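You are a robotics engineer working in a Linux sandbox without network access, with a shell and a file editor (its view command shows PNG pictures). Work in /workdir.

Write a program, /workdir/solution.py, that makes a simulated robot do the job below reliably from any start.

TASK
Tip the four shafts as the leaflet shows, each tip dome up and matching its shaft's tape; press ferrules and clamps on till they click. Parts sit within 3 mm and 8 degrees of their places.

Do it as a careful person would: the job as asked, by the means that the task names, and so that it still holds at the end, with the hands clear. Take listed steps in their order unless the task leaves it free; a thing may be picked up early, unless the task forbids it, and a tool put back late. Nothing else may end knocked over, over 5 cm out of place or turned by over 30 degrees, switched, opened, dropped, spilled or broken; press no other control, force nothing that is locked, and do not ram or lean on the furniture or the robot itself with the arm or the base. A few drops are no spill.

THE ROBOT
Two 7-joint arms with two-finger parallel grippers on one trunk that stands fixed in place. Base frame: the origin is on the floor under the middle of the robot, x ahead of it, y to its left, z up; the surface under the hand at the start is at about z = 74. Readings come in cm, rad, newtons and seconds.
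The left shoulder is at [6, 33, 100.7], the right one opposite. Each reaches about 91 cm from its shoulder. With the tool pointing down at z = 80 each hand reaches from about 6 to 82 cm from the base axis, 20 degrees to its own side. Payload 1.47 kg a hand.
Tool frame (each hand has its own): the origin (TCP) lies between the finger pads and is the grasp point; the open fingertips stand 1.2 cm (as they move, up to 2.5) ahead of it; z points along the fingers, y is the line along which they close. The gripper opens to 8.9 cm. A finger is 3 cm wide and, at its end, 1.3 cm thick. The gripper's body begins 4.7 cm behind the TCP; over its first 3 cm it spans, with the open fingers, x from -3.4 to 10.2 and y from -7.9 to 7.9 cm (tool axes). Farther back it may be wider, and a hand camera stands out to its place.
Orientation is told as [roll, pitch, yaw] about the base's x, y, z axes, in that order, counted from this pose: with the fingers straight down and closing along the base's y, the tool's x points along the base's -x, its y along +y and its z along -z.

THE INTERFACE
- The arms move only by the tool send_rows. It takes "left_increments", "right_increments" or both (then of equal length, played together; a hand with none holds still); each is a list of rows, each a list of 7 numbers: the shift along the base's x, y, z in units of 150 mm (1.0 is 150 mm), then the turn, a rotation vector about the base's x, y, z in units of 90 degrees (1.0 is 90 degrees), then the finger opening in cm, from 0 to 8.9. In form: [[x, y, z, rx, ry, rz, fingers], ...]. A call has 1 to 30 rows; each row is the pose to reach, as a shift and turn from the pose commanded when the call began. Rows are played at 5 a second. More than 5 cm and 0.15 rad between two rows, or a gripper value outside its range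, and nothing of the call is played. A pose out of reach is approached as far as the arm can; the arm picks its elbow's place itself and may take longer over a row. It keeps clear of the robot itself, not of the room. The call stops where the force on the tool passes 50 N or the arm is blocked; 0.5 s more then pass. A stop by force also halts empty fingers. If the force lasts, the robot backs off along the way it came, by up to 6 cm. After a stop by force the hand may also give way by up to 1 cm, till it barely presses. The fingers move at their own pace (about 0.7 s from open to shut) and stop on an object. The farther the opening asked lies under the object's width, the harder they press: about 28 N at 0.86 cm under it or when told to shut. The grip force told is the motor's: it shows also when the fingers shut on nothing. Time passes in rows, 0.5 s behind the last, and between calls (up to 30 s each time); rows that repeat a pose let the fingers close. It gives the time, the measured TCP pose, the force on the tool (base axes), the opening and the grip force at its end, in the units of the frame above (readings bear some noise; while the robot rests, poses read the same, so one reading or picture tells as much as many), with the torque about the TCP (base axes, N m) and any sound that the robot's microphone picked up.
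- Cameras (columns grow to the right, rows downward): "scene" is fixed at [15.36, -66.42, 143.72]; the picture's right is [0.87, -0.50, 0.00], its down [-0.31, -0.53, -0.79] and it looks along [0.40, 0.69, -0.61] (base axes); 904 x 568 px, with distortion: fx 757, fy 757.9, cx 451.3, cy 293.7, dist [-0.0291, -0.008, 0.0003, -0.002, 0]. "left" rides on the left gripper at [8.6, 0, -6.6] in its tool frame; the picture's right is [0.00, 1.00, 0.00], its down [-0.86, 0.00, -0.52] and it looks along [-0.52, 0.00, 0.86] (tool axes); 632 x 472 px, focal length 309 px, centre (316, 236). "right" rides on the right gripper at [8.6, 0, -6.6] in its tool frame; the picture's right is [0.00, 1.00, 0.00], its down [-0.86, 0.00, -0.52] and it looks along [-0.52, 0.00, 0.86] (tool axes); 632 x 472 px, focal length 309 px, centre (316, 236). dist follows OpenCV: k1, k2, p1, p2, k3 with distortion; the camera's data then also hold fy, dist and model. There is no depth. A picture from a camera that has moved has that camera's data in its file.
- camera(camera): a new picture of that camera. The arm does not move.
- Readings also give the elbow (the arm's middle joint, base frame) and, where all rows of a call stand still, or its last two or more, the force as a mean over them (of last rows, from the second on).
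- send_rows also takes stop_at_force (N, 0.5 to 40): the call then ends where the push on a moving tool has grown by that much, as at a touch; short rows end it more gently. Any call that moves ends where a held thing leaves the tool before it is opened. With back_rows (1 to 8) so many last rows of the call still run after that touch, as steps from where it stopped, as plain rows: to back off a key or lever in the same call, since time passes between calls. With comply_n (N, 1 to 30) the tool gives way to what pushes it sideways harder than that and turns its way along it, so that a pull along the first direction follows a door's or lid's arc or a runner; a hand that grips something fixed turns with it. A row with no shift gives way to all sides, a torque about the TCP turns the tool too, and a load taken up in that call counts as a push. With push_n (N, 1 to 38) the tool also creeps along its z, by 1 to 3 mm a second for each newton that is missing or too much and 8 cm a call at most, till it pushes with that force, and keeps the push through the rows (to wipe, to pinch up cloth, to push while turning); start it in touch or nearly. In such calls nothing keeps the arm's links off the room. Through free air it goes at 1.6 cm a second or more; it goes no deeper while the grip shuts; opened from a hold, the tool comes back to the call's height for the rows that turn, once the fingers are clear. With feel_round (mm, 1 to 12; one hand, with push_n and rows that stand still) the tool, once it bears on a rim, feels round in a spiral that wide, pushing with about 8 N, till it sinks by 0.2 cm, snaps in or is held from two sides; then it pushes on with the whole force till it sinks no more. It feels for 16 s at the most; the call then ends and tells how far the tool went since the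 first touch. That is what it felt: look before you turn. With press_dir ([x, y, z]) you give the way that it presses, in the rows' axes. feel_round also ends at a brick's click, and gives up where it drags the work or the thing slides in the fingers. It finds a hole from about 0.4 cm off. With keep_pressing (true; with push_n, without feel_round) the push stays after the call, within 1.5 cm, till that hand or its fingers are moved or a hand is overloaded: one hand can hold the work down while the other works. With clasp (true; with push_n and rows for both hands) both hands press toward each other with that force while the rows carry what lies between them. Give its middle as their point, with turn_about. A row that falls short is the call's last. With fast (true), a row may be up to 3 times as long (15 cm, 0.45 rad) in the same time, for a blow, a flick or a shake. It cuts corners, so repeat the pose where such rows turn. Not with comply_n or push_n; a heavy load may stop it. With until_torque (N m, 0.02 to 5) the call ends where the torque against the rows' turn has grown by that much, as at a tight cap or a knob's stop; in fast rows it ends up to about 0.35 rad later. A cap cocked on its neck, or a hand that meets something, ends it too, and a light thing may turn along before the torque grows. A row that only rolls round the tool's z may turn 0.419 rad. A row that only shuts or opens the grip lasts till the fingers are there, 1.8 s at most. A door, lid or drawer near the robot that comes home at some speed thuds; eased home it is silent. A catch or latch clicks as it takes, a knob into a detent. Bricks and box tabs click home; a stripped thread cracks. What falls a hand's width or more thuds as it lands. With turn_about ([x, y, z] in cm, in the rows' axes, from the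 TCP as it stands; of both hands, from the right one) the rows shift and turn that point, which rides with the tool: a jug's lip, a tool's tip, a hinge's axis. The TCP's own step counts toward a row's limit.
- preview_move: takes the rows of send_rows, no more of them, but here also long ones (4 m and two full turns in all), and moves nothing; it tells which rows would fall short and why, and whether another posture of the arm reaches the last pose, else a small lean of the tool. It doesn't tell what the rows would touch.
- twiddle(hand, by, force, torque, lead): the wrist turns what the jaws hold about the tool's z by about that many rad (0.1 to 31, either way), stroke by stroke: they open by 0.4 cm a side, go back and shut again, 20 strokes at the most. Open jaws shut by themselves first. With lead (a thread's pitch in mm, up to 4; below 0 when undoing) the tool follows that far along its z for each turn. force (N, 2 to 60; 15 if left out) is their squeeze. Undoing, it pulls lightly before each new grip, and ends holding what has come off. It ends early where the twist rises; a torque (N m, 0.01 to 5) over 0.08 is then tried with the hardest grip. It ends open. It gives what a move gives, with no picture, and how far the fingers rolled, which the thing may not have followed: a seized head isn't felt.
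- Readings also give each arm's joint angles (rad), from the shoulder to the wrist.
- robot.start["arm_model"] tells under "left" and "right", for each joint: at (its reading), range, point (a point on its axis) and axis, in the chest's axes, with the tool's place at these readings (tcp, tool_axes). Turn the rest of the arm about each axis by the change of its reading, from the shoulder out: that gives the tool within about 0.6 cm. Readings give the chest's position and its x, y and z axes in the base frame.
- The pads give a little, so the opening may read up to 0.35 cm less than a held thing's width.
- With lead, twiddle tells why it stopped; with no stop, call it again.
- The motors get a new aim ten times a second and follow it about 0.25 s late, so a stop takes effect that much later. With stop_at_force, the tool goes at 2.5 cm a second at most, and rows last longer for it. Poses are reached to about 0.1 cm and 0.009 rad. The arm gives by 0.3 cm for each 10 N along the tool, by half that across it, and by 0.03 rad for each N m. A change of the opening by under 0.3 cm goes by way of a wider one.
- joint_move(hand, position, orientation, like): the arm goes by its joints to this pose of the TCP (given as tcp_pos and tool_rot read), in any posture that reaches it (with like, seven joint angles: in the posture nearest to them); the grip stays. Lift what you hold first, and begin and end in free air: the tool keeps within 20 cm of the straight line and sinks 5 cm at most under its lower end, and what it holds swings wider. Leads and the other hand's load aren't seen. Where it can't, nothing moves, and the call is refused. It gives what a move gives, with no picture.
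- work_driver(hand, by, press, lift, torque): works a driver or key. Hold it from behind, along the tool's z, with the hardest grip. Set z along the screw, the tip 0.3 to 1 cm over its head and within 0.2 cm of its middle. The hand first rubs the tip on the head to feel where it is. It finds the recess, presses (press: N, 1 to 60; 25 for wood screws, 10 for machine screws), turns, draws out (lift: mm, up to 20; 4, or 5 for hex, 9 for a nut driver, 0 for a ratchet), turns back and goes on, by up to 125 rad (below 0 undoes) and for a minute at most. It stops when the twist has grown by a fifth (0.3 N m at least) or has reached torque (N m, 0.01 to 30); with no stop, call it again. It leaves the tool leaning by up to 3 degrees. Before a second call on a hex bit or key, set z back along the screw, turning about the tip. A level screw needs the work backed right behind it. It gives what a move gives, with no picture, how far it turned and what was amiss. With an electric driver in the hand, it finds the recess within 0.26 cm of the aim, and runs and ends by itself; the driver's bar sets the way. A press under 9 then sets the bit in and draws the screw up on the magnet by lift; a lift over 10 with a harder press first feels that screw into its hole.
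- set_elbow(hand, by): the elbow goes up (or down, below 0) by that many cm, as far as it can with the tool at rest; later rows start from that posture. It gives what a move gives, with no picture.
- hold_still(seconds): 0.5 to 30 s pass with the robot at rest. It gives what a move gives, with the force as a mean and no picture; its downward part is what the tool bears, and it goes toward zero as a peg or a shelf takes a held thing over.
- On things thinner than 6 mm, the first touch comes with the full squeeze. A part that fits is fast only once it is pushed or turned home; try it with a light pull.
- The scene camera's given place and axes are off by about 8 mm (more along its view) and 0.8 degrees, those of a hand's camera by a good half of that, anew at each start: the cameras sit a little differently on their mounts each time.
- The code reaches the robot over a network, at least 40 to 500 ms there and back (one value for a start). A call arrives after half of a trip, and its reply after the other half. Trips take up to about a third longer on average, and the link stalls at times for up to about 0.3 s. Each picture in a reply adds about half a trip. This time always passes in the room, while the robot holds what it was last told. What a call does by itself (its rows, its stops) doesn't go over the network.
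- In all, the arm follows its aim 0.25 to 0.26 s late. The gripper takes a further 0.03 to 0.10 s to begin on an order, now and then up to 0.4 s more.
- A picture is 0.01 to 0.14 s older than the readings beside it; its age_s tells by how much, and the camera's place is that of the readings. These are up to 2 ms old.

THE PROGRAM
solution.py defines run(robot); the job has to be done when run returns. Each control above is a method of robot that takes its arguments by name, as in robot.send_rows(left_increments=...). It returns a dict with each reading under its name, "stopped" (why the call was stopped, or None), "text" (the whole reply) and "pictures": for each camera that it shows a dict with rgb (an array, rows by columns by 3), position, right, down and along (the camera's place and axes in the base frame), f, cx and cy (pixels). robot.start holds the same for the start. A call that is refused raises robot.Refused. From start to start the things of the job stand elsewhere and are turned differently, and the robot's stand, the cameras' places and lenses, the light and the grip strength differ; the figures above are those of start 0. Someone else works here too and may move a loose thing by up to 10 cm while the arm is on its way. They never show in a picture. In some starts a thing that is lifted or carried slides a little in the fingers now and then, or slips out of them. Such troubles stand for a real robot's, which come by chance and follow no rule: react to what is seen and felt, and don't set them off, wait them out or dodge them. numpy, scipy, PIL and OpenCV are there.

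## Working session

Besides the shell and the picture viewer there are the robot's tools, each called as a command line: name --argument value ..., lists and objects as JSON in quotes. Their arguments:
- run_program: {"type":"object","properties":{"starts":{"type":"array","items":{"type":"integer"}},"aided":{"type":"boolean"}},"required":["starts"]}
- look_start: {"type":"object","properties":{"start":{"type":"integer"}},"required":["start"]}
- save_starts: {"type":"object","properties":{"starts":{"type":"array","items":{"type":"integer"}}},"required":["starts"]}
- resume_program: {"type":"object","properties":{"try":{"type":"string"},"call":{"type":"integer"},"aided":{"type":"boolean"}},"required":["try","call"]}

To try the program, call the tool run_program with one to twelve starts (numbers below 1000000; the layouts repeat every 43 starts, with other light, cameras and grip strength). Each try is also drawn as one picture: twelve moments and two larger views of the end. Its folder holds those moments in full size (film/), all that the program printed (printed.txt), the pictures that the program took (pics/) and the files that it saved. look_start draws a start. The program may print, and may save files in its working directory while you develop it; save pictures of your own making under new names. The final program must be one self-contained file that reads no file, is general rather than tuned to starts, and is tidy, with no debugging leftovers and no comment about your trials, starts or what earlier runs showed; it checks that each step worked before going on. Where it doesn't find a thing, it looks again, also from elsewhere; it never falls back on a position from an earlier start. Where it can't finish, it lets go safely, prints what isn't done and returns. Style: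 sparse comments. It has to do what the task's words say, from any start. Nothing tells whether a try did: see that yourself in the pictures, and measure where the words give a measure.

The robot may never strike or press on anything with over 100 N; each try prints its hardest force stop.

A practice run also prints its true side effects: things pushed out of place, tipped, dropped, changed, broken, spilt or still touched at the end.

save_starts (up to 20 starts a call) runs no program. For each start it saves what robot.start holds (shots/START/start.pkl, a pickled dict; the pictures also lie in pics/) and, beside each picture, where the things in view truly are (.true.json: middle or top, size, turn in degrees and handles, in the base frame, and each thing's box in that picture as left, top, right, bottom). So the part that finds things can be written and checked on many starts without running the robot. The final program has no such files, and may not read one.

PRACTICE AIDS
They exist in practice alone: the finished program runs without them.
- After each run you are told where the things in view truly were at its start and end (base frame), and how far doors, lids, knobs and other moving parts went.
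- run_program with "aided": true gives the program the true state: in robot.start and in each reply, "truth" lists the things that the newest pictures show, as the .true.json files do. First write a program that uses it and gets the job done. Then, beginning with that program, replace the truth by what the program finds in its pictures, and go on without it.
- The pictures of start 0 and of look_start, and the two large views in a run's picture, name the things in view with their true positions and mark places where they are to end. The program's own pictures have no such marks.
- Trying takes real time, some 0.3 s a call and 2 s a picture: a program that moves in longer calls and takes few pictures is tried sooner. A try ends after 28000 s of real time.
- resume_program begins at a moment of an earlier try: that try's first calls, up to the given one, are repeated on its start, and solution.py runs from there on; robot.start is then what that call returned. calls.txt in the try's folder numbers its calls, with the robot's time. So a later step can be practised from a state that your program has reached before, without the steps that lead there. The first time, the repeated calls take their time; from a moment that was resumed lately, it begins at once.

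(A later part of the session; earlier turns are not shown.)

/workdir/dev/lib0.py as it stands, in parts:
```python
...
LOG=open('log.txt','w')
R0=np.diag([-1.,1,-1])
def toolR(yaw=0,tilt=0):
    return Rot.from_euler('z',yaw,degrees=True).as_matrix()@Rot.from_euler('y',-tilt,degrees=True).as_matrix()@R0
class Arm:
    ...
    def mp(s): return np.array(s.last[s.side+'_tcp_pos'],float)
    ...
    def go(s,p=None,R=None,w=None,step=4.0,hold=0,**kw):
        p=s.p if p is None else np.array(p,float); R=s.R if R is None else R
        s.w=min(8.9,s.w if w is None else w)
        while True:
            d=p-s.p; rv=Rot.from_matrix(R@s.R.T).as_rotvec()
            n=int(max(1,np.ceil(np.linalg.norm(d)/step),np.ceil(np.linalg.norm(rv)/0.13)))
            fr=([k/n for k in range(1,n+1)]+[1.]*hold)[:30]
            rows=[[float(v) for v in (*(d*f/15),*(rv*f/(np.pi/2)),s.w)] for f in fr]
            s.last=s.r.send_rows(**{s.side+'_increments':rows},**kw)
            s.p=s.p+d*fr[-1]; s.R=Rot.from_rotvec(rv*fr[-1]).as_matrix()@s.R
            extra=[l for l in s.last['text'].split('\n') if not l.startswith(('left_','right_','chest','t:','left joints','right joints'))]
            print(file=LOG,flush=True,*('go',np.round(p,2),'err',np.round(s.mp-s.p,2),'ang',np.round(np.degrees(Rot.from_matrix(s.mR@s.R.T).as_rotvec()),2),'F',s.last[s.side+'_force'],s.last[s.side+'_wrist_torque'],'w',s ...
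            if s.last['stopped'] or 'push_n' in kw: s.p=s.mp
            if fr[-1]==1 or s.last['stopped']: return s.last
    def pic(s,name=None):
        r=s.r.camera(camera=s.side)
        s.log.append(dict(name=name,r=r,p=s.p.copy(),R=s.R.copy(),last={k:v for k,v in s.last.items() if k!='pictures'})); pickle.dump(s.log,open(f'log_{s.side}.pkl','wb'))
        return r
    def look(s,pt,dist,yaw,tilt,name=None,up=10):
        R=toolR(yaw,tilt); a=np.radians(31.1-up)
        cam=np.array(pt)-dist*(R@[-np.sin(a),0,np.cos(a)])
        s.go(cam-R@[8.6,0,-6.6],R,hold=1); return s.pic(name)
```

View /tmp/a.png

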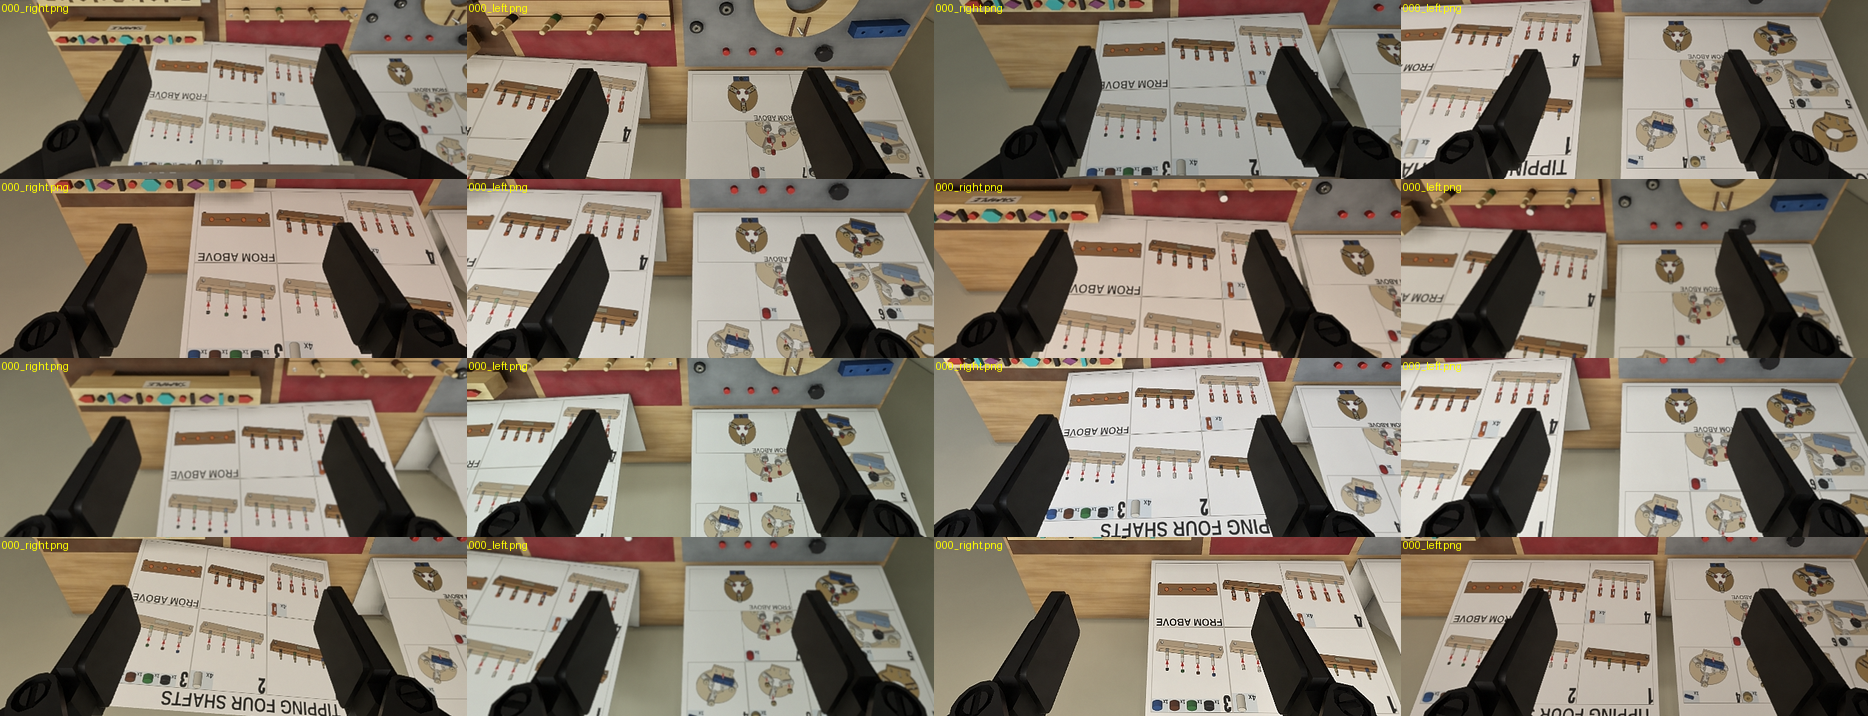

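run_program --starts '[4]' --aided true

```text
start 4: the program ran to its end; ended at 80 s after 82 calls; force stops 0; side effects: none; picture: runs/005_start4/film.png
truly, at the start (base frame, cm): blue cue tip middle [50.2, 5.6, 74.4], turned -88.0 degrees; brown cue tip middle [45.6, 15.0, 74.4], turned 9.0 degrees; green cue tip middle [42.2, 4.4, 75.4], turned -120.0 degrees; black cue tip middle [45.9, 12.0, 74.4], turned -159.0 degrees; white ferrule middle [43.0, -15.2, 74.9], turned 150.0 degrees; orange tip clamp middle [47.9, -3.5, 77.3], turned -90.0 degrees; white ferrule middle [35.2, -15.0, 74.9], turned -93.0 degrees; orange tip clamp middle [40.7, 14.5, 76.3], turned -132.0 degrees; white ferrule middle [32.5, 13.7, 74.9], turned -71.0 degrees; orange tip clamp middle [31.8, -13.8, 76.3], turned -88.0 degrees; white ferrule middle [42.0, -2.4, 75.9], turned 76.0 degrees; orange tip clamp middle [31.9, 8.4, 76.3], turned 94.0 degrees; red arrow inlay middle [42.3, -23.5, 75.3], turned -86.0 degrees; red arrow inlay middle [42.3, -28.7, 75.3], turned -101.0 degrees; purple diamond inlay middle [37.8, -26.1, 75.3], turned 96.0 degrees; black bar inlay middle [37.8, -20.9, 75.3], turned -6.0 degrees
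truly, at the end (base frame, cm): blue cue tip middle [50.2, 5.6, 74.4], turned -88.0 degrees; brown cue tip middle [45.6, 15.0, 74.4], turned 9.0 degrees; green cue tip middle [42.2, 4.4, 75.4], turned -120.0 degrees; black cue tip middle [45.9, 12.0, 74.4], turned -159.0 degrees; white ferrule middle [43.0, -15.2, 74.9], turned 150.0 degrees; orange tip clamp middle [47.9, -3.5, 77.3], turned -90.0 degrees; white ferrule middle [35.2, -15.0, 74.9], turned -93.0 degrees; orange tip clamp middle [40.7, 14.5, 76.3], turned -132.0 degrees; white ferrule middle [32.5, 13.7, 74.9], turned -71.0 degrees; orange tip clamp middle [31.8, -13.8, 76.3], turned -88.0 degrees; white ferrule middle [42.0, -2.4, 75.9], turned 76.0 degrees; orange tip clamp middle [31.9, 8.4, 76.3], turned 94.0 degrees; tip parts board middle [41.2, 0.0, 74.8], turned -90.0 degrees; brass thumb nut middle [42.3, 19.3, 74.7], turned -90.0 degrees; black rubber wheel middle [50.3, 19.3, 74.5], turned -90.0 degrees; black bar inlay middle [37.8, -20.9, 75.3], turned -6.0 degrees
```

```bash
cd /workdir; PYTHONPATH=dev python3 - <<'E'
import pickle,numpy as np,cv2
np.set_printoptions(suppress=True,precision=3,linewidth=200)
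L=pickle.load(open('runs/005_start4/log_right.pkl','rb'))
g=lambda e:cv2.cvtColor(e['r']['pictures']['right']['rgb'],cv2.COLOR_RGB2GRAY).astype(np.float32)
a=g(L[0]); m=np.zeros(a.shape,np.uint8); m[:290]=1
for e in L[:18]:
    W=np.eye(2,3,dtype=np.float32)
    cc,W=cv2.findTransformECC(a,g(e),W,cv2.MOTION_AFFINE,(3,100,1e-6),m,3)
    c=W@[316,200,1]-[316,200]
    p=e['r']['pictures']['right']
    print(e['name'],c,'scale %.4f rot %.4f'%((W[0,0]+W[1,1])/2,(W[1,0]-W[0,1])/2),p['position'],p['along'],e['last']['right_tcp_pos'],e['last']['right_joint angles'])
E
```

```text
Traceback (most recent call last):
  File "<stdin>", line 1, in <module>
ModuleNotFoundError: No module named 'cv2'
```

```bash
cd /workdir; echo $PYTHONPATH; python3 - <<'E'
import pickle,numpy as np,cv2
np.set_printoptions(suppress=True,precision=3,linewidth=200)
L=pickle.load(open('runs/005_start4/log_right.pkl','rb'))
g=lambda e:cv2.cvtColor(e['r']['pictures']['right']['rgb'],cv2.COLOR_RGB2GRAY).astype(np.float32)
a=g(L[0]); m=np.zeros(a.shape,np.uint8); m[:290]=1
for e in L[:18]:
    W=np.eye(2,3,dtype=np.float32)
    cc,W=cv2.findTransformECC(a,g(e),W,cv2.MOTION_AFFINE,(3,100,1e-6),m,3)
    c=W@[316,200,1]-[316,200]
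    p=e['r']['pictures']['right']
    print(e['name'],c,'scale %.4f rot %.4f'%((W[0,0]+W[1,1])/2,(W[1,0]-W[0,1])/2),p['position'],p['along'],e['last']['right_tcp_pos'],e['last']['right_joint angles'])
E
```

```text
rep [0. 0.] scale 1.0000 rot 0.0000 [33.33 -0.23 94.48] [ 0.517 -0.001 -0.856] [42.01, -0.28, 87.91] [2.697, -0.504, -1.847, 2.079, -0.586, 0.998, -1.983]
rep [-3.979 -3.227] scale 1.0098 rot -0.0037 [33.59 -0.05 94.43] [ 0.516  0.001 -0.857] [42.24, -0.0, 87.83] [2.716, -0.513, -1.862, 2.063, -0.588, 1.005, -1.983]
rep [-1.661 -1.147] scale 0.9968 rot -0.0014 [33.51 -0.21 94.56] [ 0.517 -0.001 -0.856] [42.04, -0.17, 87.9] [2.698, -0.508, -1.845, 2.073, -0.588, 1.004, -1.981]
rep [-1.203 -0.868] scale 0.9924 rot -0.0008 [33.39 -0.16 94.57] [ 0.517 -0.002 -0.856] [42.05, -0.21, 88.02] [2.705, -0.49, -1.855, 2.075, -0.567, 0.998, -1.995]
rep [-5.358 -0.414] scale 0.9880 rot -0.0046 [33.28 -0.01 94.81] [ 0.518  0.001 -0.856] [42.1, 0.1, 88.15] [2.71, -0.499, -1.855, 2.068, -0.576, 1.005, -1.984]
rep [-6.01   0.442] scale 0.9997 rot -0.0054 [33.41  0.11 94.43] [ 0.516  0.001 -0.856] [42.01, 0.18, 87.83] [2.721, -0.501, -1.866, 2.07, -0.578, 0.997, -1.983]
rep [-3.341 -1.936] scale 1.0015 rot -0.0027 [33.49 -0.08 94.49] [ 0.516 -0.    -0.857] [42.24, -0.17, 87.91] [2.714, -0.501, -1.861, 2.07, -0.578, 1.0, -1.988]
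rep [-4.2   -1.743] scale 1.0006 rot -0.0039 [33.48 -0.03 94.49] [ 0.516 -0.    -0.857] [42.19, 0.06, 87.89] [2.716, -0.503, -1.862, 2.068, -0.579, 1.002, -1.986]
rep [-4.204 -1.762] scale 1.0006 rot -0.0040 [33.48 -0.03 94.49] [ 0.516 -0.    -0.857] [42.19, 0.06, 87.89] [2.716, -0.503, -1.862, 2.068, -0.579, 1.002, -1.986]
rep [-4.145 -1.729] scale 1.0006 rot -0.0038 [33.48 -0.03 94.49] [ 0.516 -0.    -0.857] [42.19, 0.06, 87.89] [2.716, -0.503, -1.862, 2.068, -0.579, 1.002, -1.986]
rep [-4.211 -3.676] scale 0.9954 rot -0.0039 [33.54 -0.03 94.7 ] [ 0.517 -0.001 -0.856] [42.31, 0.06, 88.17] [2.717, -0.489, -1.868, 2.066, -0.564, 0.998, -1.997]
rep [-4.283 -3.6  ] scale 0.9955 rot -0.0038 [33.56 -0.03 94.7 ] [ 0.517 -0.001 -0.856] [42.31, 0.06, 88.17] [2.717, -0.489, -1.868, 2.066, -0.564, 0.998, -1.997]
rep [-3.871 -2.132] scale 1.0014 rot -0.0010 [33.5  -0.08 94.62] [ 0.517  0.    -0.856] [42.15, 0.1, 87.92] [2.719, -0.494, -1.868, 2.07, -0.571, 0.997, -1.995]
rep [-4.732 -2.343] scale 1.0029 rot -0.0058 [33.47 -0.01 94.4 ] [ 0.516 -0.    -0.857] [42.17, 0.06, 87.87] [2.726, -0.492, -1.874, 2.066, -0.565, 0.997, -1.995]
small [-4.549 -2.108] scale 1.0024 rot -0.0064 [33.46  0.   94.4 ] [ 0.516 -0.001 -0.857] [42.15, 0.06, 87.86] [2.726, -0.492, -1.876, 2.066, -0.565, 0.997, -1.993]
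small [-3.903 -3.932] scale 1.0078 rot -0.0058 [33.67  0.02 94.57] [ 0.514 -0.002 -0.858] [42.43, 0.07, 87.99] [2.726, -0.494, -1.878, 2.063, -0.567, 0.998, -1.995]
small [-5.182 -4.001] scale 1.0021 rot -0.0071 [33.61  0.09 94.5 ] [ 0.516 -0.003 -0.857] [42.32, 0.04, 87.97] [2.728, -0.494, -1.876, 2.061, -0.565, 1.0, -1.995]
small [-5.786 -5.666] scale 1.0019 rot -0.0077 [33.66  0.24 94.7 ] [ 0.517 -0.003 -0.856] [42.39, 0.19, 88.2] [2.73, -0.496, -1.876, 2.056, -0.565, 1.004, -1.995]
```

```bash
cd /workdir; cat > dev/ortho.py <<'E'
import pickle,numpy as np,cv2
def warp(rgb,R,P,O,u,v,nu,nv,s):
    a,b=np.meshgrid(np.arange(nu)/s,np.arange(nv)/s)
    X=np.array(O,float)+a[...,None]*np.array(u)+b[...,None]*np.array(v)
    d=(X-P)@R; uv=(309*d[...,:2]/d[...,2:]+[315.5,235.5]).astype(np.float32)
    return cv2.remap(rgb,uv[...,0],uv[...,1],cv2.INTER_CUBIC)
def grid(im,x0,y0,s,sx=1,sy=1,step=1):
    im=im.copy()
    for k in range(0,int(im.shape[1]/s/step)+1):
        im[::4,min(int(k*s*step),im.shape[1]-1)]=(0,255,255); cv2.putText(im,'%g'%(x0+sx*k*step),(int(k*s*step)+1,10),0,.35,(255,255,0))
    for k in range(0,int(im.shape[0]/s/step)+1):
        im[min(int(k*s*step),im.shape[0]-1),::4]=(0,255,255); cv2.putText(im,'%g'%(y0+sy*k*step),(1,int(k*s*step)-1),0,.35,(255,255,0))
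    return im
E
python3 - <<'E'
import sys; sys.path.insert(0,'dev')
from ortho import *
m,R,P,pics=pickle.load(open('/tmp/ba.pkl','rb'))
print(np.round(P,2))
a=grid(warp(pics[3]['rgb'],R[3],P[3],[28,-17,75],[0,1,0],[1,0,0],34*28,38*28,28),-17,28,28,step=2)
b=grid(warp(pics[9]['rgb'],R[9],P[9],[28,-17,77.6],[0,1,0],[1,0,0],34*28,38*28,28),-17,28,28,step=2)
cv2.imwrite('/tmp/a.png',np.hstack([a,b])[...,::-1])
E
```

```text
[[ 3.9640e+01 -2.4000e-01  9.2090e+01]
 [ 3.3570e+01  8.0700e+00  9.4170e+01]
 [ 3.3570e+01 -7.9500e+00  9.4140e+01]
 [ 3.3550e+01 -3.0000e-02  1.0211e+02]
 [ 3.5970e+01 -6.1100e+00  9.4130e+01]
 [ 4.1460e+01 -8.6500e+00  9.4110e+01]
 [ 3.6510e+01  6.4500e+00  9.4030e+01]
 [ 4.2790e+01  8.4200e+00  9.4090e+01]
 [ 2.9760e+01  5.7000e-01  8.9920e+01]
 [ 4.0130e+01  4.5000e-01  9.6580e+01]
 [ 4.6120e+01  5.9000e-01  9.7830e+01]
 [ 3.4250e+01  5.1000e-01  8.8600e+01]]
```

View /tmp/a.png

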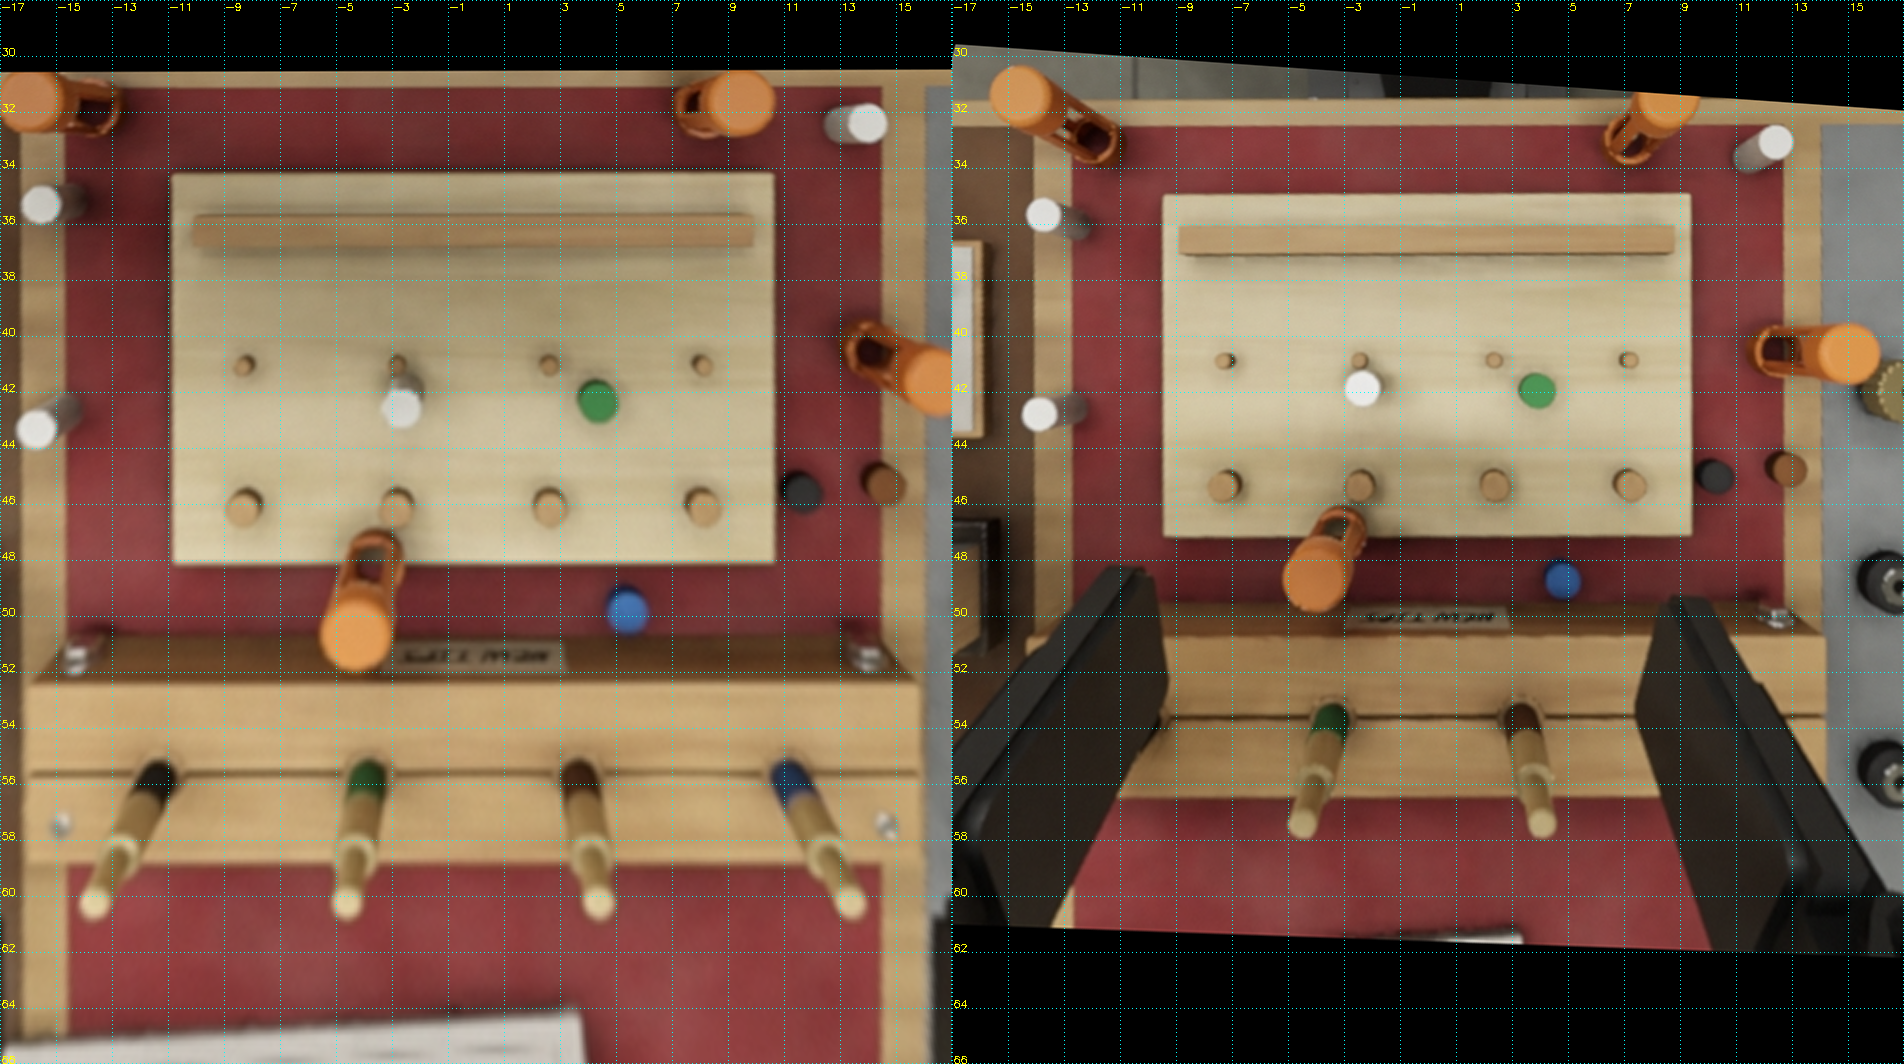

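```bash
cd /workdir; cat > dev/meas.py <<'E'
import pickle,numpy as np,cv2
from scipy.ndimage import map_coordinates
from scipy.optimize import minimize
np.set_printoptions(suppress=True,precision=3,linewidth=200)
class V:
    def __init__(s,rgb,R,P):
        s.rgb,s.R,s.P=rgb,R,P; g=cv2.GaussianBlur(rgb.astype(np.float32),(0,0),.8)
        s.gx=cv2.Sobel(g,-1,1,0)/8; s.gy=cv2.Sobel(g,-1,0,1)/8
    def pr(s,X):
        d=(X-s.P)@s.R; return 309*d[...,:2]/d[...,2:]+[315.5,235.5]
    def edge(s,X,T):
        u=s.pr(X); t=s.pr(X+.01*T)-u; t/=np.linalg.norm(t,axis=1)[:,None]
        f=lambda G:np.stack([map_coordinates(G[...,c],u.T[::-1],order=1) for c in range(3)],1)
        return np.sqrt(np.linalg.norm(f(s.gx)*t[:,1:]-f(s.gy)*t[:,:1],axis=1))
def ring(v,c,r,z,part='all',n=24):
    d=v.P[:2]-c; p0=np.arctan2(d[1],d[0]); w=np.arccos(min(1,r/np.linalg.norm(d)))
    ph=p0+(np.linspace(-np.pi,np.pi,n,endpoint=False) if part=='all' else np.linspace(-w,w,n//2))
    return np.c_[c[0]+r*np.cos(ph),c[1]+r*np.sin(ph),0*ph+z],np.c_[-np.sin(ph),np.cos(ph),0*ph]
def sides(v,c,r,z0,z1,n=8):
    d=v.P[:2]-c; p0=np.arctan2(d[1],d[0]); w=np.arccos(min(1,r/np.linalg.norm(d)))
    ph=np.repeat([p0-w,p0+w],n); z=np.tile(np.linspace(z0,z1,n),2)
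    return np.c_[c[0]+r*np.cos(ph),c[1]+r*np.sin(ph),z],np.tile([0,0,1.],(2*n,1))
def fit(views,model,x0,sd):
    def sc(x):
        t=0
        for v in views:
            X,T=map(np.vstack,zip(*model(v,x))); t+=v.edge(X,T).mean()
        return t/len(views)
    rng=np.random.default_rng(0); x=np.array(x0,float); sd=np.array(sd,float)
    for it in range(22):
        c=x+sd*rng.standard_normal((60,len(x))); s=np.array([sc(k) for k in c]); e=c[np.argsort(-s)[:10]]
        sd=.5*sd+.5*np.sqrt(((e-x)**2).mean(0)); x=e.mean(0)
    return x,sc(x)
def load(f='/tmp/ba.pkl'):
    m,R,P,pics=pickle.load(open(f,'rb')); return [V(p['rgb'],r,q) for p,r,q in zip(pics,R,P)]
def show(items,cols=6,size=300):
    out=[]
    for v,X in items:
        u=v.pr(X); c=(u.min(0)+u.max(0))/2; r=(u.max(0)-u.min(0)).max()/2+6; k=size/2/r
        im=cv2.warpAffine(v.rgb,np.array([[k,0,size/2-k*c[0]],[0,k,size/2-k*c[1]]]),(size,size),flags=cv2.INTER_CUBIC)
        for q in (u-c)*k+size/2: cv2.circle(im,tuple(int(round(a)) for a in q),1,(0,255,255),-1)
        out.append(im)
    while len(out)%cols: out.append(0*out[0])
    cv2.imwrite('/tmp/a.png',np.vstack([np.hstack(out[i:i+cols]) for i in range(0,len(out),cols)])[...,::-1])
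if __name__=='__main__':
    vs=load(); it=[]
    def shaft(v,x):
        c=x[:2]; return [ring(v,c,x[2],x[3]),sides(v,c,x[2],x[4]+.3,x[3]),ring(v,c,x[5],x[4],'near'),sides(v,c,x[5],x[7],x[4]),ring(v,c,x[5],x[6],'near'),ring(v,c,x[5],x[7],'near')]
    for y in (-3.6,3.4):
        sel=[vs[i] for i in (0,3,4,6,8,9,10,11)]
        x,s=fit(sel,shaft,[54.1,y,.4,81.7,80.2,.62,78.2,77.0],[.15,.15,.03,.2,.2,.03,.2,.15]); print('shaft',x,s)
        it+=[(v,np.vstack([a for a,b in shaft(v,x)])) for v in sel[::3]]
    def cyl(v,x): c=x[:2]; return [ring(v,c,x[2],x[3]),sides(v,c,x[2],x[4],x[3],4),ring(v,c,x[2],x[4],'near')]
    for n,x0 in [('tip180',[42.2,4.4,.7,75.8,75.1]),('ferr',[42,-2.4,.65,76.9,75]),('tip',[45.9,12,.7,74.7,74]),('peg',[46,2.7,.6,75.7,75]),('peg',[41,-8.1,.33,75.7,75])]:
        sel=[vs[i] for i in (1,2,3,4,6,8,9,11)]
        x,s=fit(sel,cyl,x0,[.1,.1,.03,.1,.1]); print(n,x,s); it+=[(v,np.vstack([a for a,b in cyl(v,x)])) for v in sel[5::2]]
    def clamp(v,x): c=x[:2]; return [ring(v,c,x[2],x[3]),sides(v,c,x[4],x[5],x[3]-.2,4),ring(v,c,x[4],x[5],'near'),ring(v,c,x[4],x[6],'near'),ring(v,c,x[4],x[7],'near'),sides(v,c,x[4],x[7],x[6],4)]
    x,s=fit(sel,clamp,[47.9,-3.5,.95,79.6,1.05,78.6,75.8,75],[.1,.1,.05,.1,.03,.1,.1,.1]); print('clamp',x,s); it+=[(v,np.vstack([a for a,b in clamp(v,x)])) for v in sel[5::2]]
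    show(it)
E
time python3 dev/meas.py
```

```text
shaft [54.269 -3.599  0.377 81.092 79.659  0.642 78.145 76.837] 4.9370943584874905
shaft [54.203  3.392  0.39  81.12  79.697  0.632 78.215 76.891] 5.022291320504451
tip180 [42.138  4.248  0.692 75.806 75.178] 5.686677637631115
ferr [41.936 -2.467  0.635 76.855 75.037] 4.682722370442061
tip [45.785 11.847  0.677 74.726 74.143] 4.298979693045601
peg [45.945  2.594  0.605 75.609 75.03 ] 4.961538561116791
peg [40.958 -8.161  0.301 74.995 75.017] 5.593227080045434
clamp [47.857 -3.589  1.032 79.431  1.063 78.522 75.694 75.09 ] 4.674607513297847
real	0m55.010s
user	0m53.947s
sys	0m0.391s
```

View /tmp/a.png

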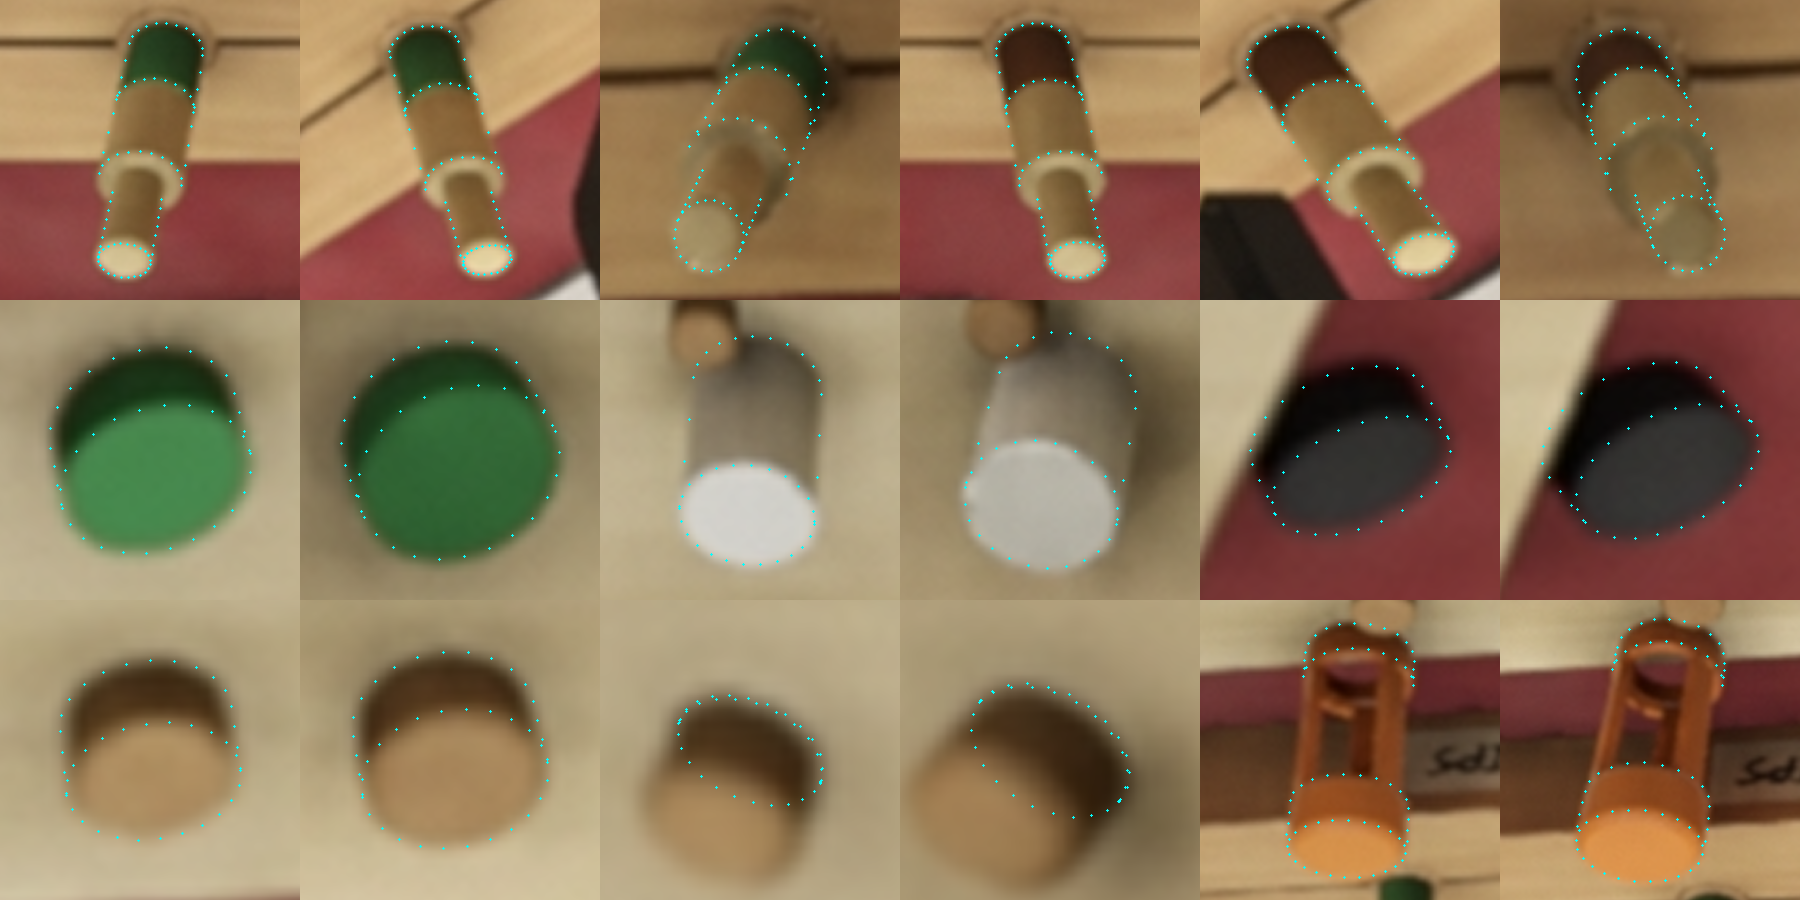

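```bash
cd /workdir; python3 - <<'E'
s=open('dev/lib0.py').read()
s=s.replace("            if s.last['stopped'] or 'push_n' in kw: s.p=s.mp\n","            if 'out of reach' in s.last['text']: s.p=s.mp; s.R=s.mR; raise SystemExit('reach '+str(extra))\n            if s.last['stopped'] or 'push_n' in kw: s.p=s.mp\n")
s=s.replace("    def pic(","""    def jm(s,p,R,like=None):
        kw={} if like is None else dict(like=like)
        s.last=s.r.joint_move(hand=s.side,position=[float(v) for v in p],orientation=[float(v) for v in Rot.from_matrix(R@R0.T).as_euler('xyz')],**kw)
        s.p=np.array(p,float); s.R=R; print('jm',s.side,s.mp,s.last[s.side+'_joint angles'],s.last['t'],s.last['stopped'],file=LOG,flush=True)
    def pic(""")
open('dev/lib0.py','w').write(s)
E
cat dev/lib0.py > solution.py; cat >> solution.py <<'E'
def say(*a): print(*a,file=LOG,flush=True)
def run(robot):
    L=Arm(robot,'left'); A=Arm(robot,'right')
    L.go([35,40,105],toolR())
    d=np.array([.707,-.707,0]); P=np.array([38,2,100.])
    def obs(dist):
        R=toolR(135,-90); return P-dist*d-R@[8.6,0,-6.6],R
    L.jm(*obs(30))
    def pick(c,ztip,w,yaw=0):
        A.go([c[0],c[1],88],toolR(yaw),w=w+1.6); A.go([c[0],c[1],ztip+2.5],step=2,hold=1); A.go(w=w-.6,hold=3); A.pic('grip'); A.go([c[0],c[1],88])
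    def side(name):
        A.go(P+[0,0,2.1],toolR(-45)); L.go(*obs(8),hold=1); L.pic(name); A.pic(name); L.go(*obs(30)); A.go([42,0,90],toolR())
    sy=[-10.5,-3.5,3.5,10.5]
    for k,(c,off) in enumerate([((35.2,-15,74),(0,0)),((43,-15.2,74),(0,.1)),((32.5,13.7,74),(.2,0)),((42,-2.4,75),(0,.3))]):
        say('--- ferrule',k,off)
        pick(c,c[2]+.9,1.3)
        if k==0: side('ferrule')
        t=np.array([54.3+off[0],sy[k]+off[1],0])
        A.go(t+[0,0,88],toolR()); A.go(t+[0,0,81.1+.9+2.5+.4],hold=1); A.pic('above')
        r=A.go(t+[0,0,79.7+.9+2.5-.3],step=.2,stop_at_force=4)
        A.pic('touch')
        if A.mp[2]>84.1: A.go(push_n=12,feel_round=4,hold=1); A.pic('felt')
        A.go(A.p-[0,0,1.2],step=.1,stop_at_force=20)
        A.pic('pressed')
        A.go(w=3,hold=2); A.go(t+[0,0,88]); A.pic('done')
    for k,(c,off) in enumerate([((45.9,12,74),(0,0)),((42.2,4.4,75),(0,.1)),((45.6,15,74),(.15,0)),((50.2,5.6,74),(0,.25))]):
        say('--- tip',k,off)
        if k==3:
            A.go([49.7,5.6,88],toolR(),w=3); A.go([49.5,5.6,76.7],step=2,hold=1); A.go(w=.8,hold=3); A.go([49.5,5.6,88]); off=(-.7,.25)
        else: pick(c,c[2]+.2,1.4,yaw=0 if k in(1,) else -70)
        side('tip')
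        t=np.array([54.3+off[0],sy[k]+off[1],0])
        A.go(t+[0,0,88],toolR()); A.go(t+[0,0,81.55+.2+2.5+.4],hold=1); A.pic('above')
        r=A.go(t+[0,0,81.55+.2+2.5-.4],step=.1,stop_at_force=2); A.pic('touch')
        A.go(w=2.2,hold=2); A.go(t+[0,0,88]); A.pic('done')
    for k,(c,off) in enumerate([((31.8,-13.8,74),(0,0)),((31.9,8.4,74),(0,.15)),((40.7,14.5,74),(-.1,0)),((47.9,-3.5,75),(0,0))]):
        say('--- clamp',k,off)
        pick(c,c[2]+3.0,2.1); A.go(A.p+[0,0,3])
        if k==0: side('clamp')
        t=np.array([54.3+off[0],sy[k]+off[1],0])
        A.go(t+[0,0,91],toolR()); A.go(t+[0,0,82.35+3+2.5+.4],hold=1); A.pic('above')
        r=A.go(t+[0,0,78+3+2.5],step=.2,stop_at_force=4); A.pic('touch')
        if A.mp[2]>86.5: A.go(push_n=12,feel_round=4,hold=1); A.pic('felt')
        A.go(t+[0,0,82.5],step=.2,stop_at_force=20); A.pic('pressed')
        A.go(w=4,hold=2); A.go(t+[0,0,90]); A.pic('done')
    A.look([54.3,0,81],18,0,40,'end',up=5)
E
```

```text
(no output)
```

run_program --starts '[4]' --aided true

```text
start 4: the program crashed; ended at 2 s after 2 calls; force stops 0; side effects: none; picture: runs/006_start4/film.png
truly, at the start (base frame, cm): blue cue tip middle [50.2, 5.6, 74.4], turned -88.0 degrees; brown cue tip middle [45.6, 15.0, 74.4], turned 9.0 degrees; green cue tip middle [42.2, 4.4, 75.4], turned -120.0 degrees; black cue tip middle [45.9, 12.0, 74.4], turned -159.0 degrees; white ferrule middle [43.0, -15.2, 74.9], turned 150.0 degrees; orange tip clamp middle [47.9, -3.5, 77.3], turned -90.0 degrees; white ferrule middle [35.2, -15.0, 74.9], turned -93.0 degrees; orange tip clamp middle [40.7, 14.5, 76.3], turned -132.0 degrees; white ferrule middle [32.5, 13.7, 74.9], turned -71.0 degrees; orange tip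 clamp middle [31.8, -13.8, 76.3], turned -88.0 degrees; white ferrule middle [42.0, -2.4, 75.9], turned 76.0 degrees; orange tip clamp middle [31.9, 8.4, 76.3], turned 94.0 degrees; red arrow inlay middle [42.3, -23.5, 75.3], turned -86.0 degrees; red arrow inlay middle [42.3, -28.7, 75.3], turned -101.0 degrees; purple diamond inlay middle [37.8, -26.1, 75.3], turned 96.0 degrees; black bar inlay middle [37.8, -20.9, 75.3], turned -6.0 degrees
truly, at the end (base frame, cm): blue cue tip middle [50.2, 5.6, 74.4], turned -88.0 degrees; brown cue tip middle [45.6, 15.0, 74.4], turned 9.0 degrees; green cue tip middle [42.2, 4.4, 75.4], turned -120.0 degrees; black cue tip middle [45.9, 12.0, 74.4], turned -159.0 degrees; white ferrule middle [43.0, -15.2, 74.9], turned 150.0 degrees; orange tip clamp middle [47.9, -3.5, 77.3], turned -90.0 degrees; white ferrule middle [35.2, -15.0, 74.9], turned -93.0 degrees; orange tip clamp middle [40.7, 14.5, 76.3], turned -132.0 degrees; white ferrule middle [32.5, 13.7, 74.9], turned -71.0 degrees; orange tip clamp middle [31.8, -13.8, 76.3], turned -88.0 degrees; white ferrule middle [42.0, -2.4, 75.9], turned 76.0 degrees; orange tip clamp middle [31.9, 8.4, 76.3], turned 94.0 degrees; red arrow inlay middle [42.3, -23.5, 75.3], turned -86.0 degrees; red arrow inlay middle [42.3, -28.7, 75.3], turned -101.0 degrees; purple diamond inlay middle [37.8, -26.1, 75.3], turned 96.0 degrees; black bar inlay middle [37.8, -20.9, 75.3], turned -6.0 degrees
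Traceback (most recent call last):
  File "solution.py", line 53, in run
    L.jm(*obs(30))
    ~~~~^^^^^^^^^^
  File "solution.py", line 36, in jm
    s.last=s.r.joint_move(hand=s.side,position=[float(v) for v in p],orientation=[float(v) for v in Rot.from_matrix(R@R0.T).as_euler('xyz')],**kw)
           ~~~~~~~~~~~~~~^^^^^^^^^^^^^^^^^^^^^^^^^^^^^^^^^^^^^^^^^^^^^^^^^^^^^^^^^^^^^^^^^^^^^^^^^^^^^^^^^^^^^^^^^^^^^^^^^^^^^^^^^^^^^^^^^^^^^^^^^
Refused: it found no way there; nothing moved
```

```bash
cd /workdir; cat > dev/kin.py <<'E'
import numpy as np,re,ast
from scipy.spatial.transform import Rotation as Rot
np.set_printoptions(suppress=True,precision=2,linewidth=200)
M=ast.literal_eval(open('/workdir/runs/003_start0/printed.txt').read().split('\n')[1])
R0=np.diag([-1.,1,-1])
def toolR(yaw=0,tilt=0): return Rot.from_euler('z',yaw,degrees=True).as_matrix()@Rot.from_euler('y',-tilt,degrees=True).as_matrix()@R0
def rot(a,t):
    K=np.array([[0,-a[2],a[1]],[a[2],0,-a[0]],[-a[1],a[0],0]]); return np.eye(3)+np.sin(t)*K+(1-np.cos(t))*K@K
def fk(side,q):
    m=M[side]; R=np.eye(3); t=np.array([0,0,100.7]); P=[];A=[]
    for p,a,q0,qi in zip(m['point'],m['axis'],m['at'],q):
        p=np.array(p);a=np.array(a)/np.linalg.norm(a); P.append(R@p+t);A.append(R@a); r=rot(a,qi-q0); t=t+R@(p-r@p); R=R@r
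    return R@m['tcp']+t,R@np.array(m['tool_axes']).T,np.array(P),np.array(A)
def ik(side,p,R,q):
    lo,hi=np.array(M[side]['range']).T; q=np.array(q,float)
    for it in range(80):
        x,Rx,P,A=fk(side,q); e=np.r_[p-x,30*Rot.from_matrix(R@Rx.T).as_rotvec()]
        if np.linalg.norm(e)<.02: return q
        J=np.r_[np.cross(A,x-P).T,30*A.T]; d=J.T@np.linalg.solve(J@J.T+4*np.eye(6),e); q=np.clip(q+d*min(1,.4/abs(d).max()),lo,hi)
if __name__=='__main__':
    for s in M: print(s,fk(s,np.zeros(7)))
    d=np.array([.707,-.707,0]); P=np.array([38,2,100.]); rng=np.random.default_rng(0)
    for dist in (8,25):
        R=toolR(135,-85); p=P-dist*d-R@[8.6,0,-6.6]; print(p)
        for k in range(12):
            q=ik('left',p,R,np.array([0,-.3,0,1.5,0,1,0])+rng.normal(size=7))
            if q is not None: print(q,fk('left',q)[2][[3,5]].ravel())
E
python3 dev/kin.py
```

```text
left (array([ -4.09,  33.  , 188.93]), array([[-1.,  0.,  0.],
       [-0., -1., -0.],
       [ 0., -0.,  1.]]), array([[  6.  ,  33.  , 100.7 ],
       [  6.  ,  33.  , 100.7 ],
       [  6.  ,  33.  , 130.  ],
       [ 11.25,  33.  , 130.  ],
       [  3.5 ,  32.99, 164.25],
       [  3.5 ,  32.99, 164.25],
       [ -4.09,  33.  , 173.95]]), array([[ 0.,  0., -1.],
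       [-0.,  1.,  0.],
       [ 0.,  0., -1.],
       [-0.,  1.,  0.],
       [ 0.,  0., -1.],
       [-0.,  1.,  0.],
       [-0.,  0., -1.]]))
right (array([ -4.1 , -33.  , 188.93]), array([[-1.,  0.,  0.],
       [-0., -1., -0.],
       [ 0., -0.,  1.]]), array([[  6.  , -33.  , 100.7 ],
       [  6.  , -33.  , 100.7 ],
       [  6.  , -33.  , 130.  ],
       [ 11.25, -33.  , 130.  ],
       [  3.5 , -33.01, 164.25],
       [  3.5 , -33.01, 164.25],
       [ -4.1 , -33.  , 173.95]]), array([[ 0.,  0.,  1.],
       [ 0.,  1.,  0.],
       [-0., -0.,  1.],
       [-0.,  1.,  0.],
       [ 0., -0.,  1.],
       [ 0.,  1.,  0.],
       [ 0., -0.,  1.]]))
[36.46  3.54 90.86]
[24.44 15.56 90.86]
```

```bash
cd /workdir; python3 - <<'E'
import sys; sys.path.insert(0,'dev')
from kin import *
rng=np.random.default_rng(0)
def show(side,p,R,n=8):
    print(side,np.round(p,1))
    for k in range(n):
        q=ik(side,np.array(p),R,np.array([0,-.3,0,1.5,0,1,0])+rng.normal(size=7)*[.4,.3,.3,.3,1.5,1,1.5])
        if q is not None: print('  ',q,fk(side,q)[2][[3,5]].ravel().round(0))
R=toolR(90,-80); P=np.array([42,0,103.]); show('left',P+[0,8,0]-R@[8.6,0,-6.6],R)
show('left',[35,42,105],toolR(90),4)
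show('right',[42,0,105],toolR(-90),4)
show('right',[42,0,90],toolR(0),4)
E
```

```text
left [42.   3.  93.4]
   [-0.18  0.66  0.31  2.23 -1.6  -1.21  0.28] [ 28.  35. 121.  44.  29.  90.]
   [ 0.61  0.72 -0.52  2.22 -1.34 -1.66  0.34] [ 26.  22. 120.  44.  29.  91.]
   [ 0.    0.11  0.21  2.49  1.65  1.29 -2.59] [ 14.  32. 129.  38.  26. 104.]
   [ 1.92 -1.22 -1.59  2.59  0.66  0.26 -2.12] [ 20.  57. 111.  36.  27. 102.]
   [ 1.9  -1.43 -1.68  2.62 -0.01  0.19 -1.62] [ 20.  59. 104.  34.  27.  98.]
   [ 2.18 -1.56 -1.6   2.07  2.81 -0.48  1.84] [ 27.  54. 101.  49.  27. 100.]
   [ 2.3  -1.1  -2.09  2.16 -2.2  -0.63  0.61] [ 28.  50. 112.  46.  28.  92.]
left [ 35  42 105]
   [-2.45 -1.75  0.55  2.16  1.01  2.49  3.05] [ 31.  16. 100.  36.  34. 130.]
   [-0.79 -0.66  0.36  2.34  0.22  1.43 -2.1 ] [ -2.  22. 127.  28.  38. 130.]
   [ 0.4  -0.71 -0.5   2.33 -0.32  1.47 -1.53] [ -7.  41. 126.  27.  42. 130.]
right [ 42   0 105]
   [-0.09  0.04  0.85  1.77 -0.03  1.34 -0.8 ] [ 11. -29. 130.  37.  -5. 130.]
   [ 0.61  0.03  0.13  1.77 -0.    1.34 -0.83] [ 11. -29. 130.  36.  -5. 130.]
   [ 2.55 -0.16 -1.72  1.77 -0.16  1.36 -0.71] [ 13. -32. 130.  37.  -6. 130.]
   [ 0.41  0.03  0.33  1.77 -0.01  1.34 -0.82] [ 11. -29. 130.  36.  -5. 130.]
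right [42  0 90]
   [ 0.8   0.14 -0.06  2.08  0.01  0.93 -2.41] [ 13. -27. 129.  36.  -5. 115.]
   [ 0.61  0.66  0.23  1.33  2.99 -1.18  0.85] [ 23. -19. 121.  47.   6. 115.]
```

```bash
cd /workdir; python3 - <<'E'
s=open('solution.py').read()
s=s.replace("d=np.array([.707,-.707,0]); P=np.array([38,2,100.])","d=np.array([0,-1.,0]); P=np.array([42,0,103.])")
s=s.replace("toolR(135,-90)","toolR(90,-80)").replace("toolR(-45)","toolR(-90)")
s=s.replace("    L.jm(*obs(30))","    park=lambda:L.go([40,36,104],toolR(90,-10))\n    park()")
s=s.replace("L.go(*obs(8),hold=1)","L.go(*obs(20)); L.pic(name); L.go(*obs(8),hold=1); say(L.last['left_joint angles'],L.last['right_joint angles'])").replace("L.go(*obs(30));","L.go(*obs(20)); park();")
open('solution.py','w').write(s)
E
```

```text
(no output)
```

run_program --starts '[4]' --aided true

```text
start 4: the program ran to its end; ended at 365 s after 243 calls; force stops 0; side effects: none; picture: runs/007_start4/film.png
truly, at the start (base frame, cm): blue cue tip middle [50.2, 5.6, 74.4], turned -88.0 degrees; brown cue tip middle [45.6, 15.0, 74.4], turned 9.0 degrees; green cue tip middle [42.2, 4.4, 75.4], turned -120.0 degrees; black cue tip middle [45.9, 12.0, 74.4], turned -159.0 degrees; white ferrule middle [43.0, -15.2, 74.9], turned 150.0 degrees; orange tip clamp middle [47.9, -3.5, 77.3], turned -90.0 degrees; white ferrule middle [35.2, -15.0, 74.9], turned -93.0 degrees; orange tip clamp middle [40.7, 14.5, 76.3], turned -132.0 degrees; white ferrule middle [32.5, 13.7, 74.9], turned -71.0 degrees; orange tip clamp middle [31.8, -13.8, 76.3], turned -88.0 degrees; white ferrule middle [42.0, -2.4, 75.9], turned 76.0 degrees; orange tip clamp middle [31.9, 8.4, 76.3], turned 94.0 degrees; red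 arrow inlay middle [42.3, -23.5, 75.3], turned -86.0 degrees; red arrow inlay middle [42.3, -28.7, 75.3], turned -101.0 degrees; purple diamond inlay middle [37.8, -26.1, 75.3], turned 96.0 degrees; black bar inlay middle [37.8, -20.9, 75.3], turned -6.0 degrees
truly, at the end (base frame, cm): blue cue tip middle [50.2, 5.6, 74.4], turned -88.0 degrees; brown cue tip middle [72.6, 9.3, 74.7], turned -138.0 degrees; green cue tip middle [56.1, -3.2, 77.2], turned -30.0 degrees; black cue tip middle [45.3, 13.8, 74.4], turned 73.0 degrees; white ferrule middle [54.3, -3.5, 80.8], turned 149.0 degrees; orange tip clamp middle [50.2, -2.6, 77.1], turned -93.0 degrees; white ferrule middle [54.3, -10.5, 80.8], turned -93.0 degrees; orange tip clamp middle [63.0, 5.5, 75.1], turned -91.0 degrees; white ferrule middle [54.3, 3.5, 80.8], turned -73.0 degrees; orange tip clamp middle [54.3, -10.5, 81.3], turned -88.0 degrees; white ferrule middle [54.3, 10.5, 80.8], turned 76.0 degrees; orange tip clamp middle [54.3, -3.5, 81.3], turned 94.0 degrees; tip parts board middle [42.2, 2.3, 74.8], turned -90.0 degrees; black rubber wheel middle [50.3, 19.3, 74.5], turned -90.0 degrees; brass thumb nut middle [42.3, 19.3, 74.7], turned -90.0 degrees; black rubber wheel middle [58.3, 19.3, 74.5], turned -90.0 degrees
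```

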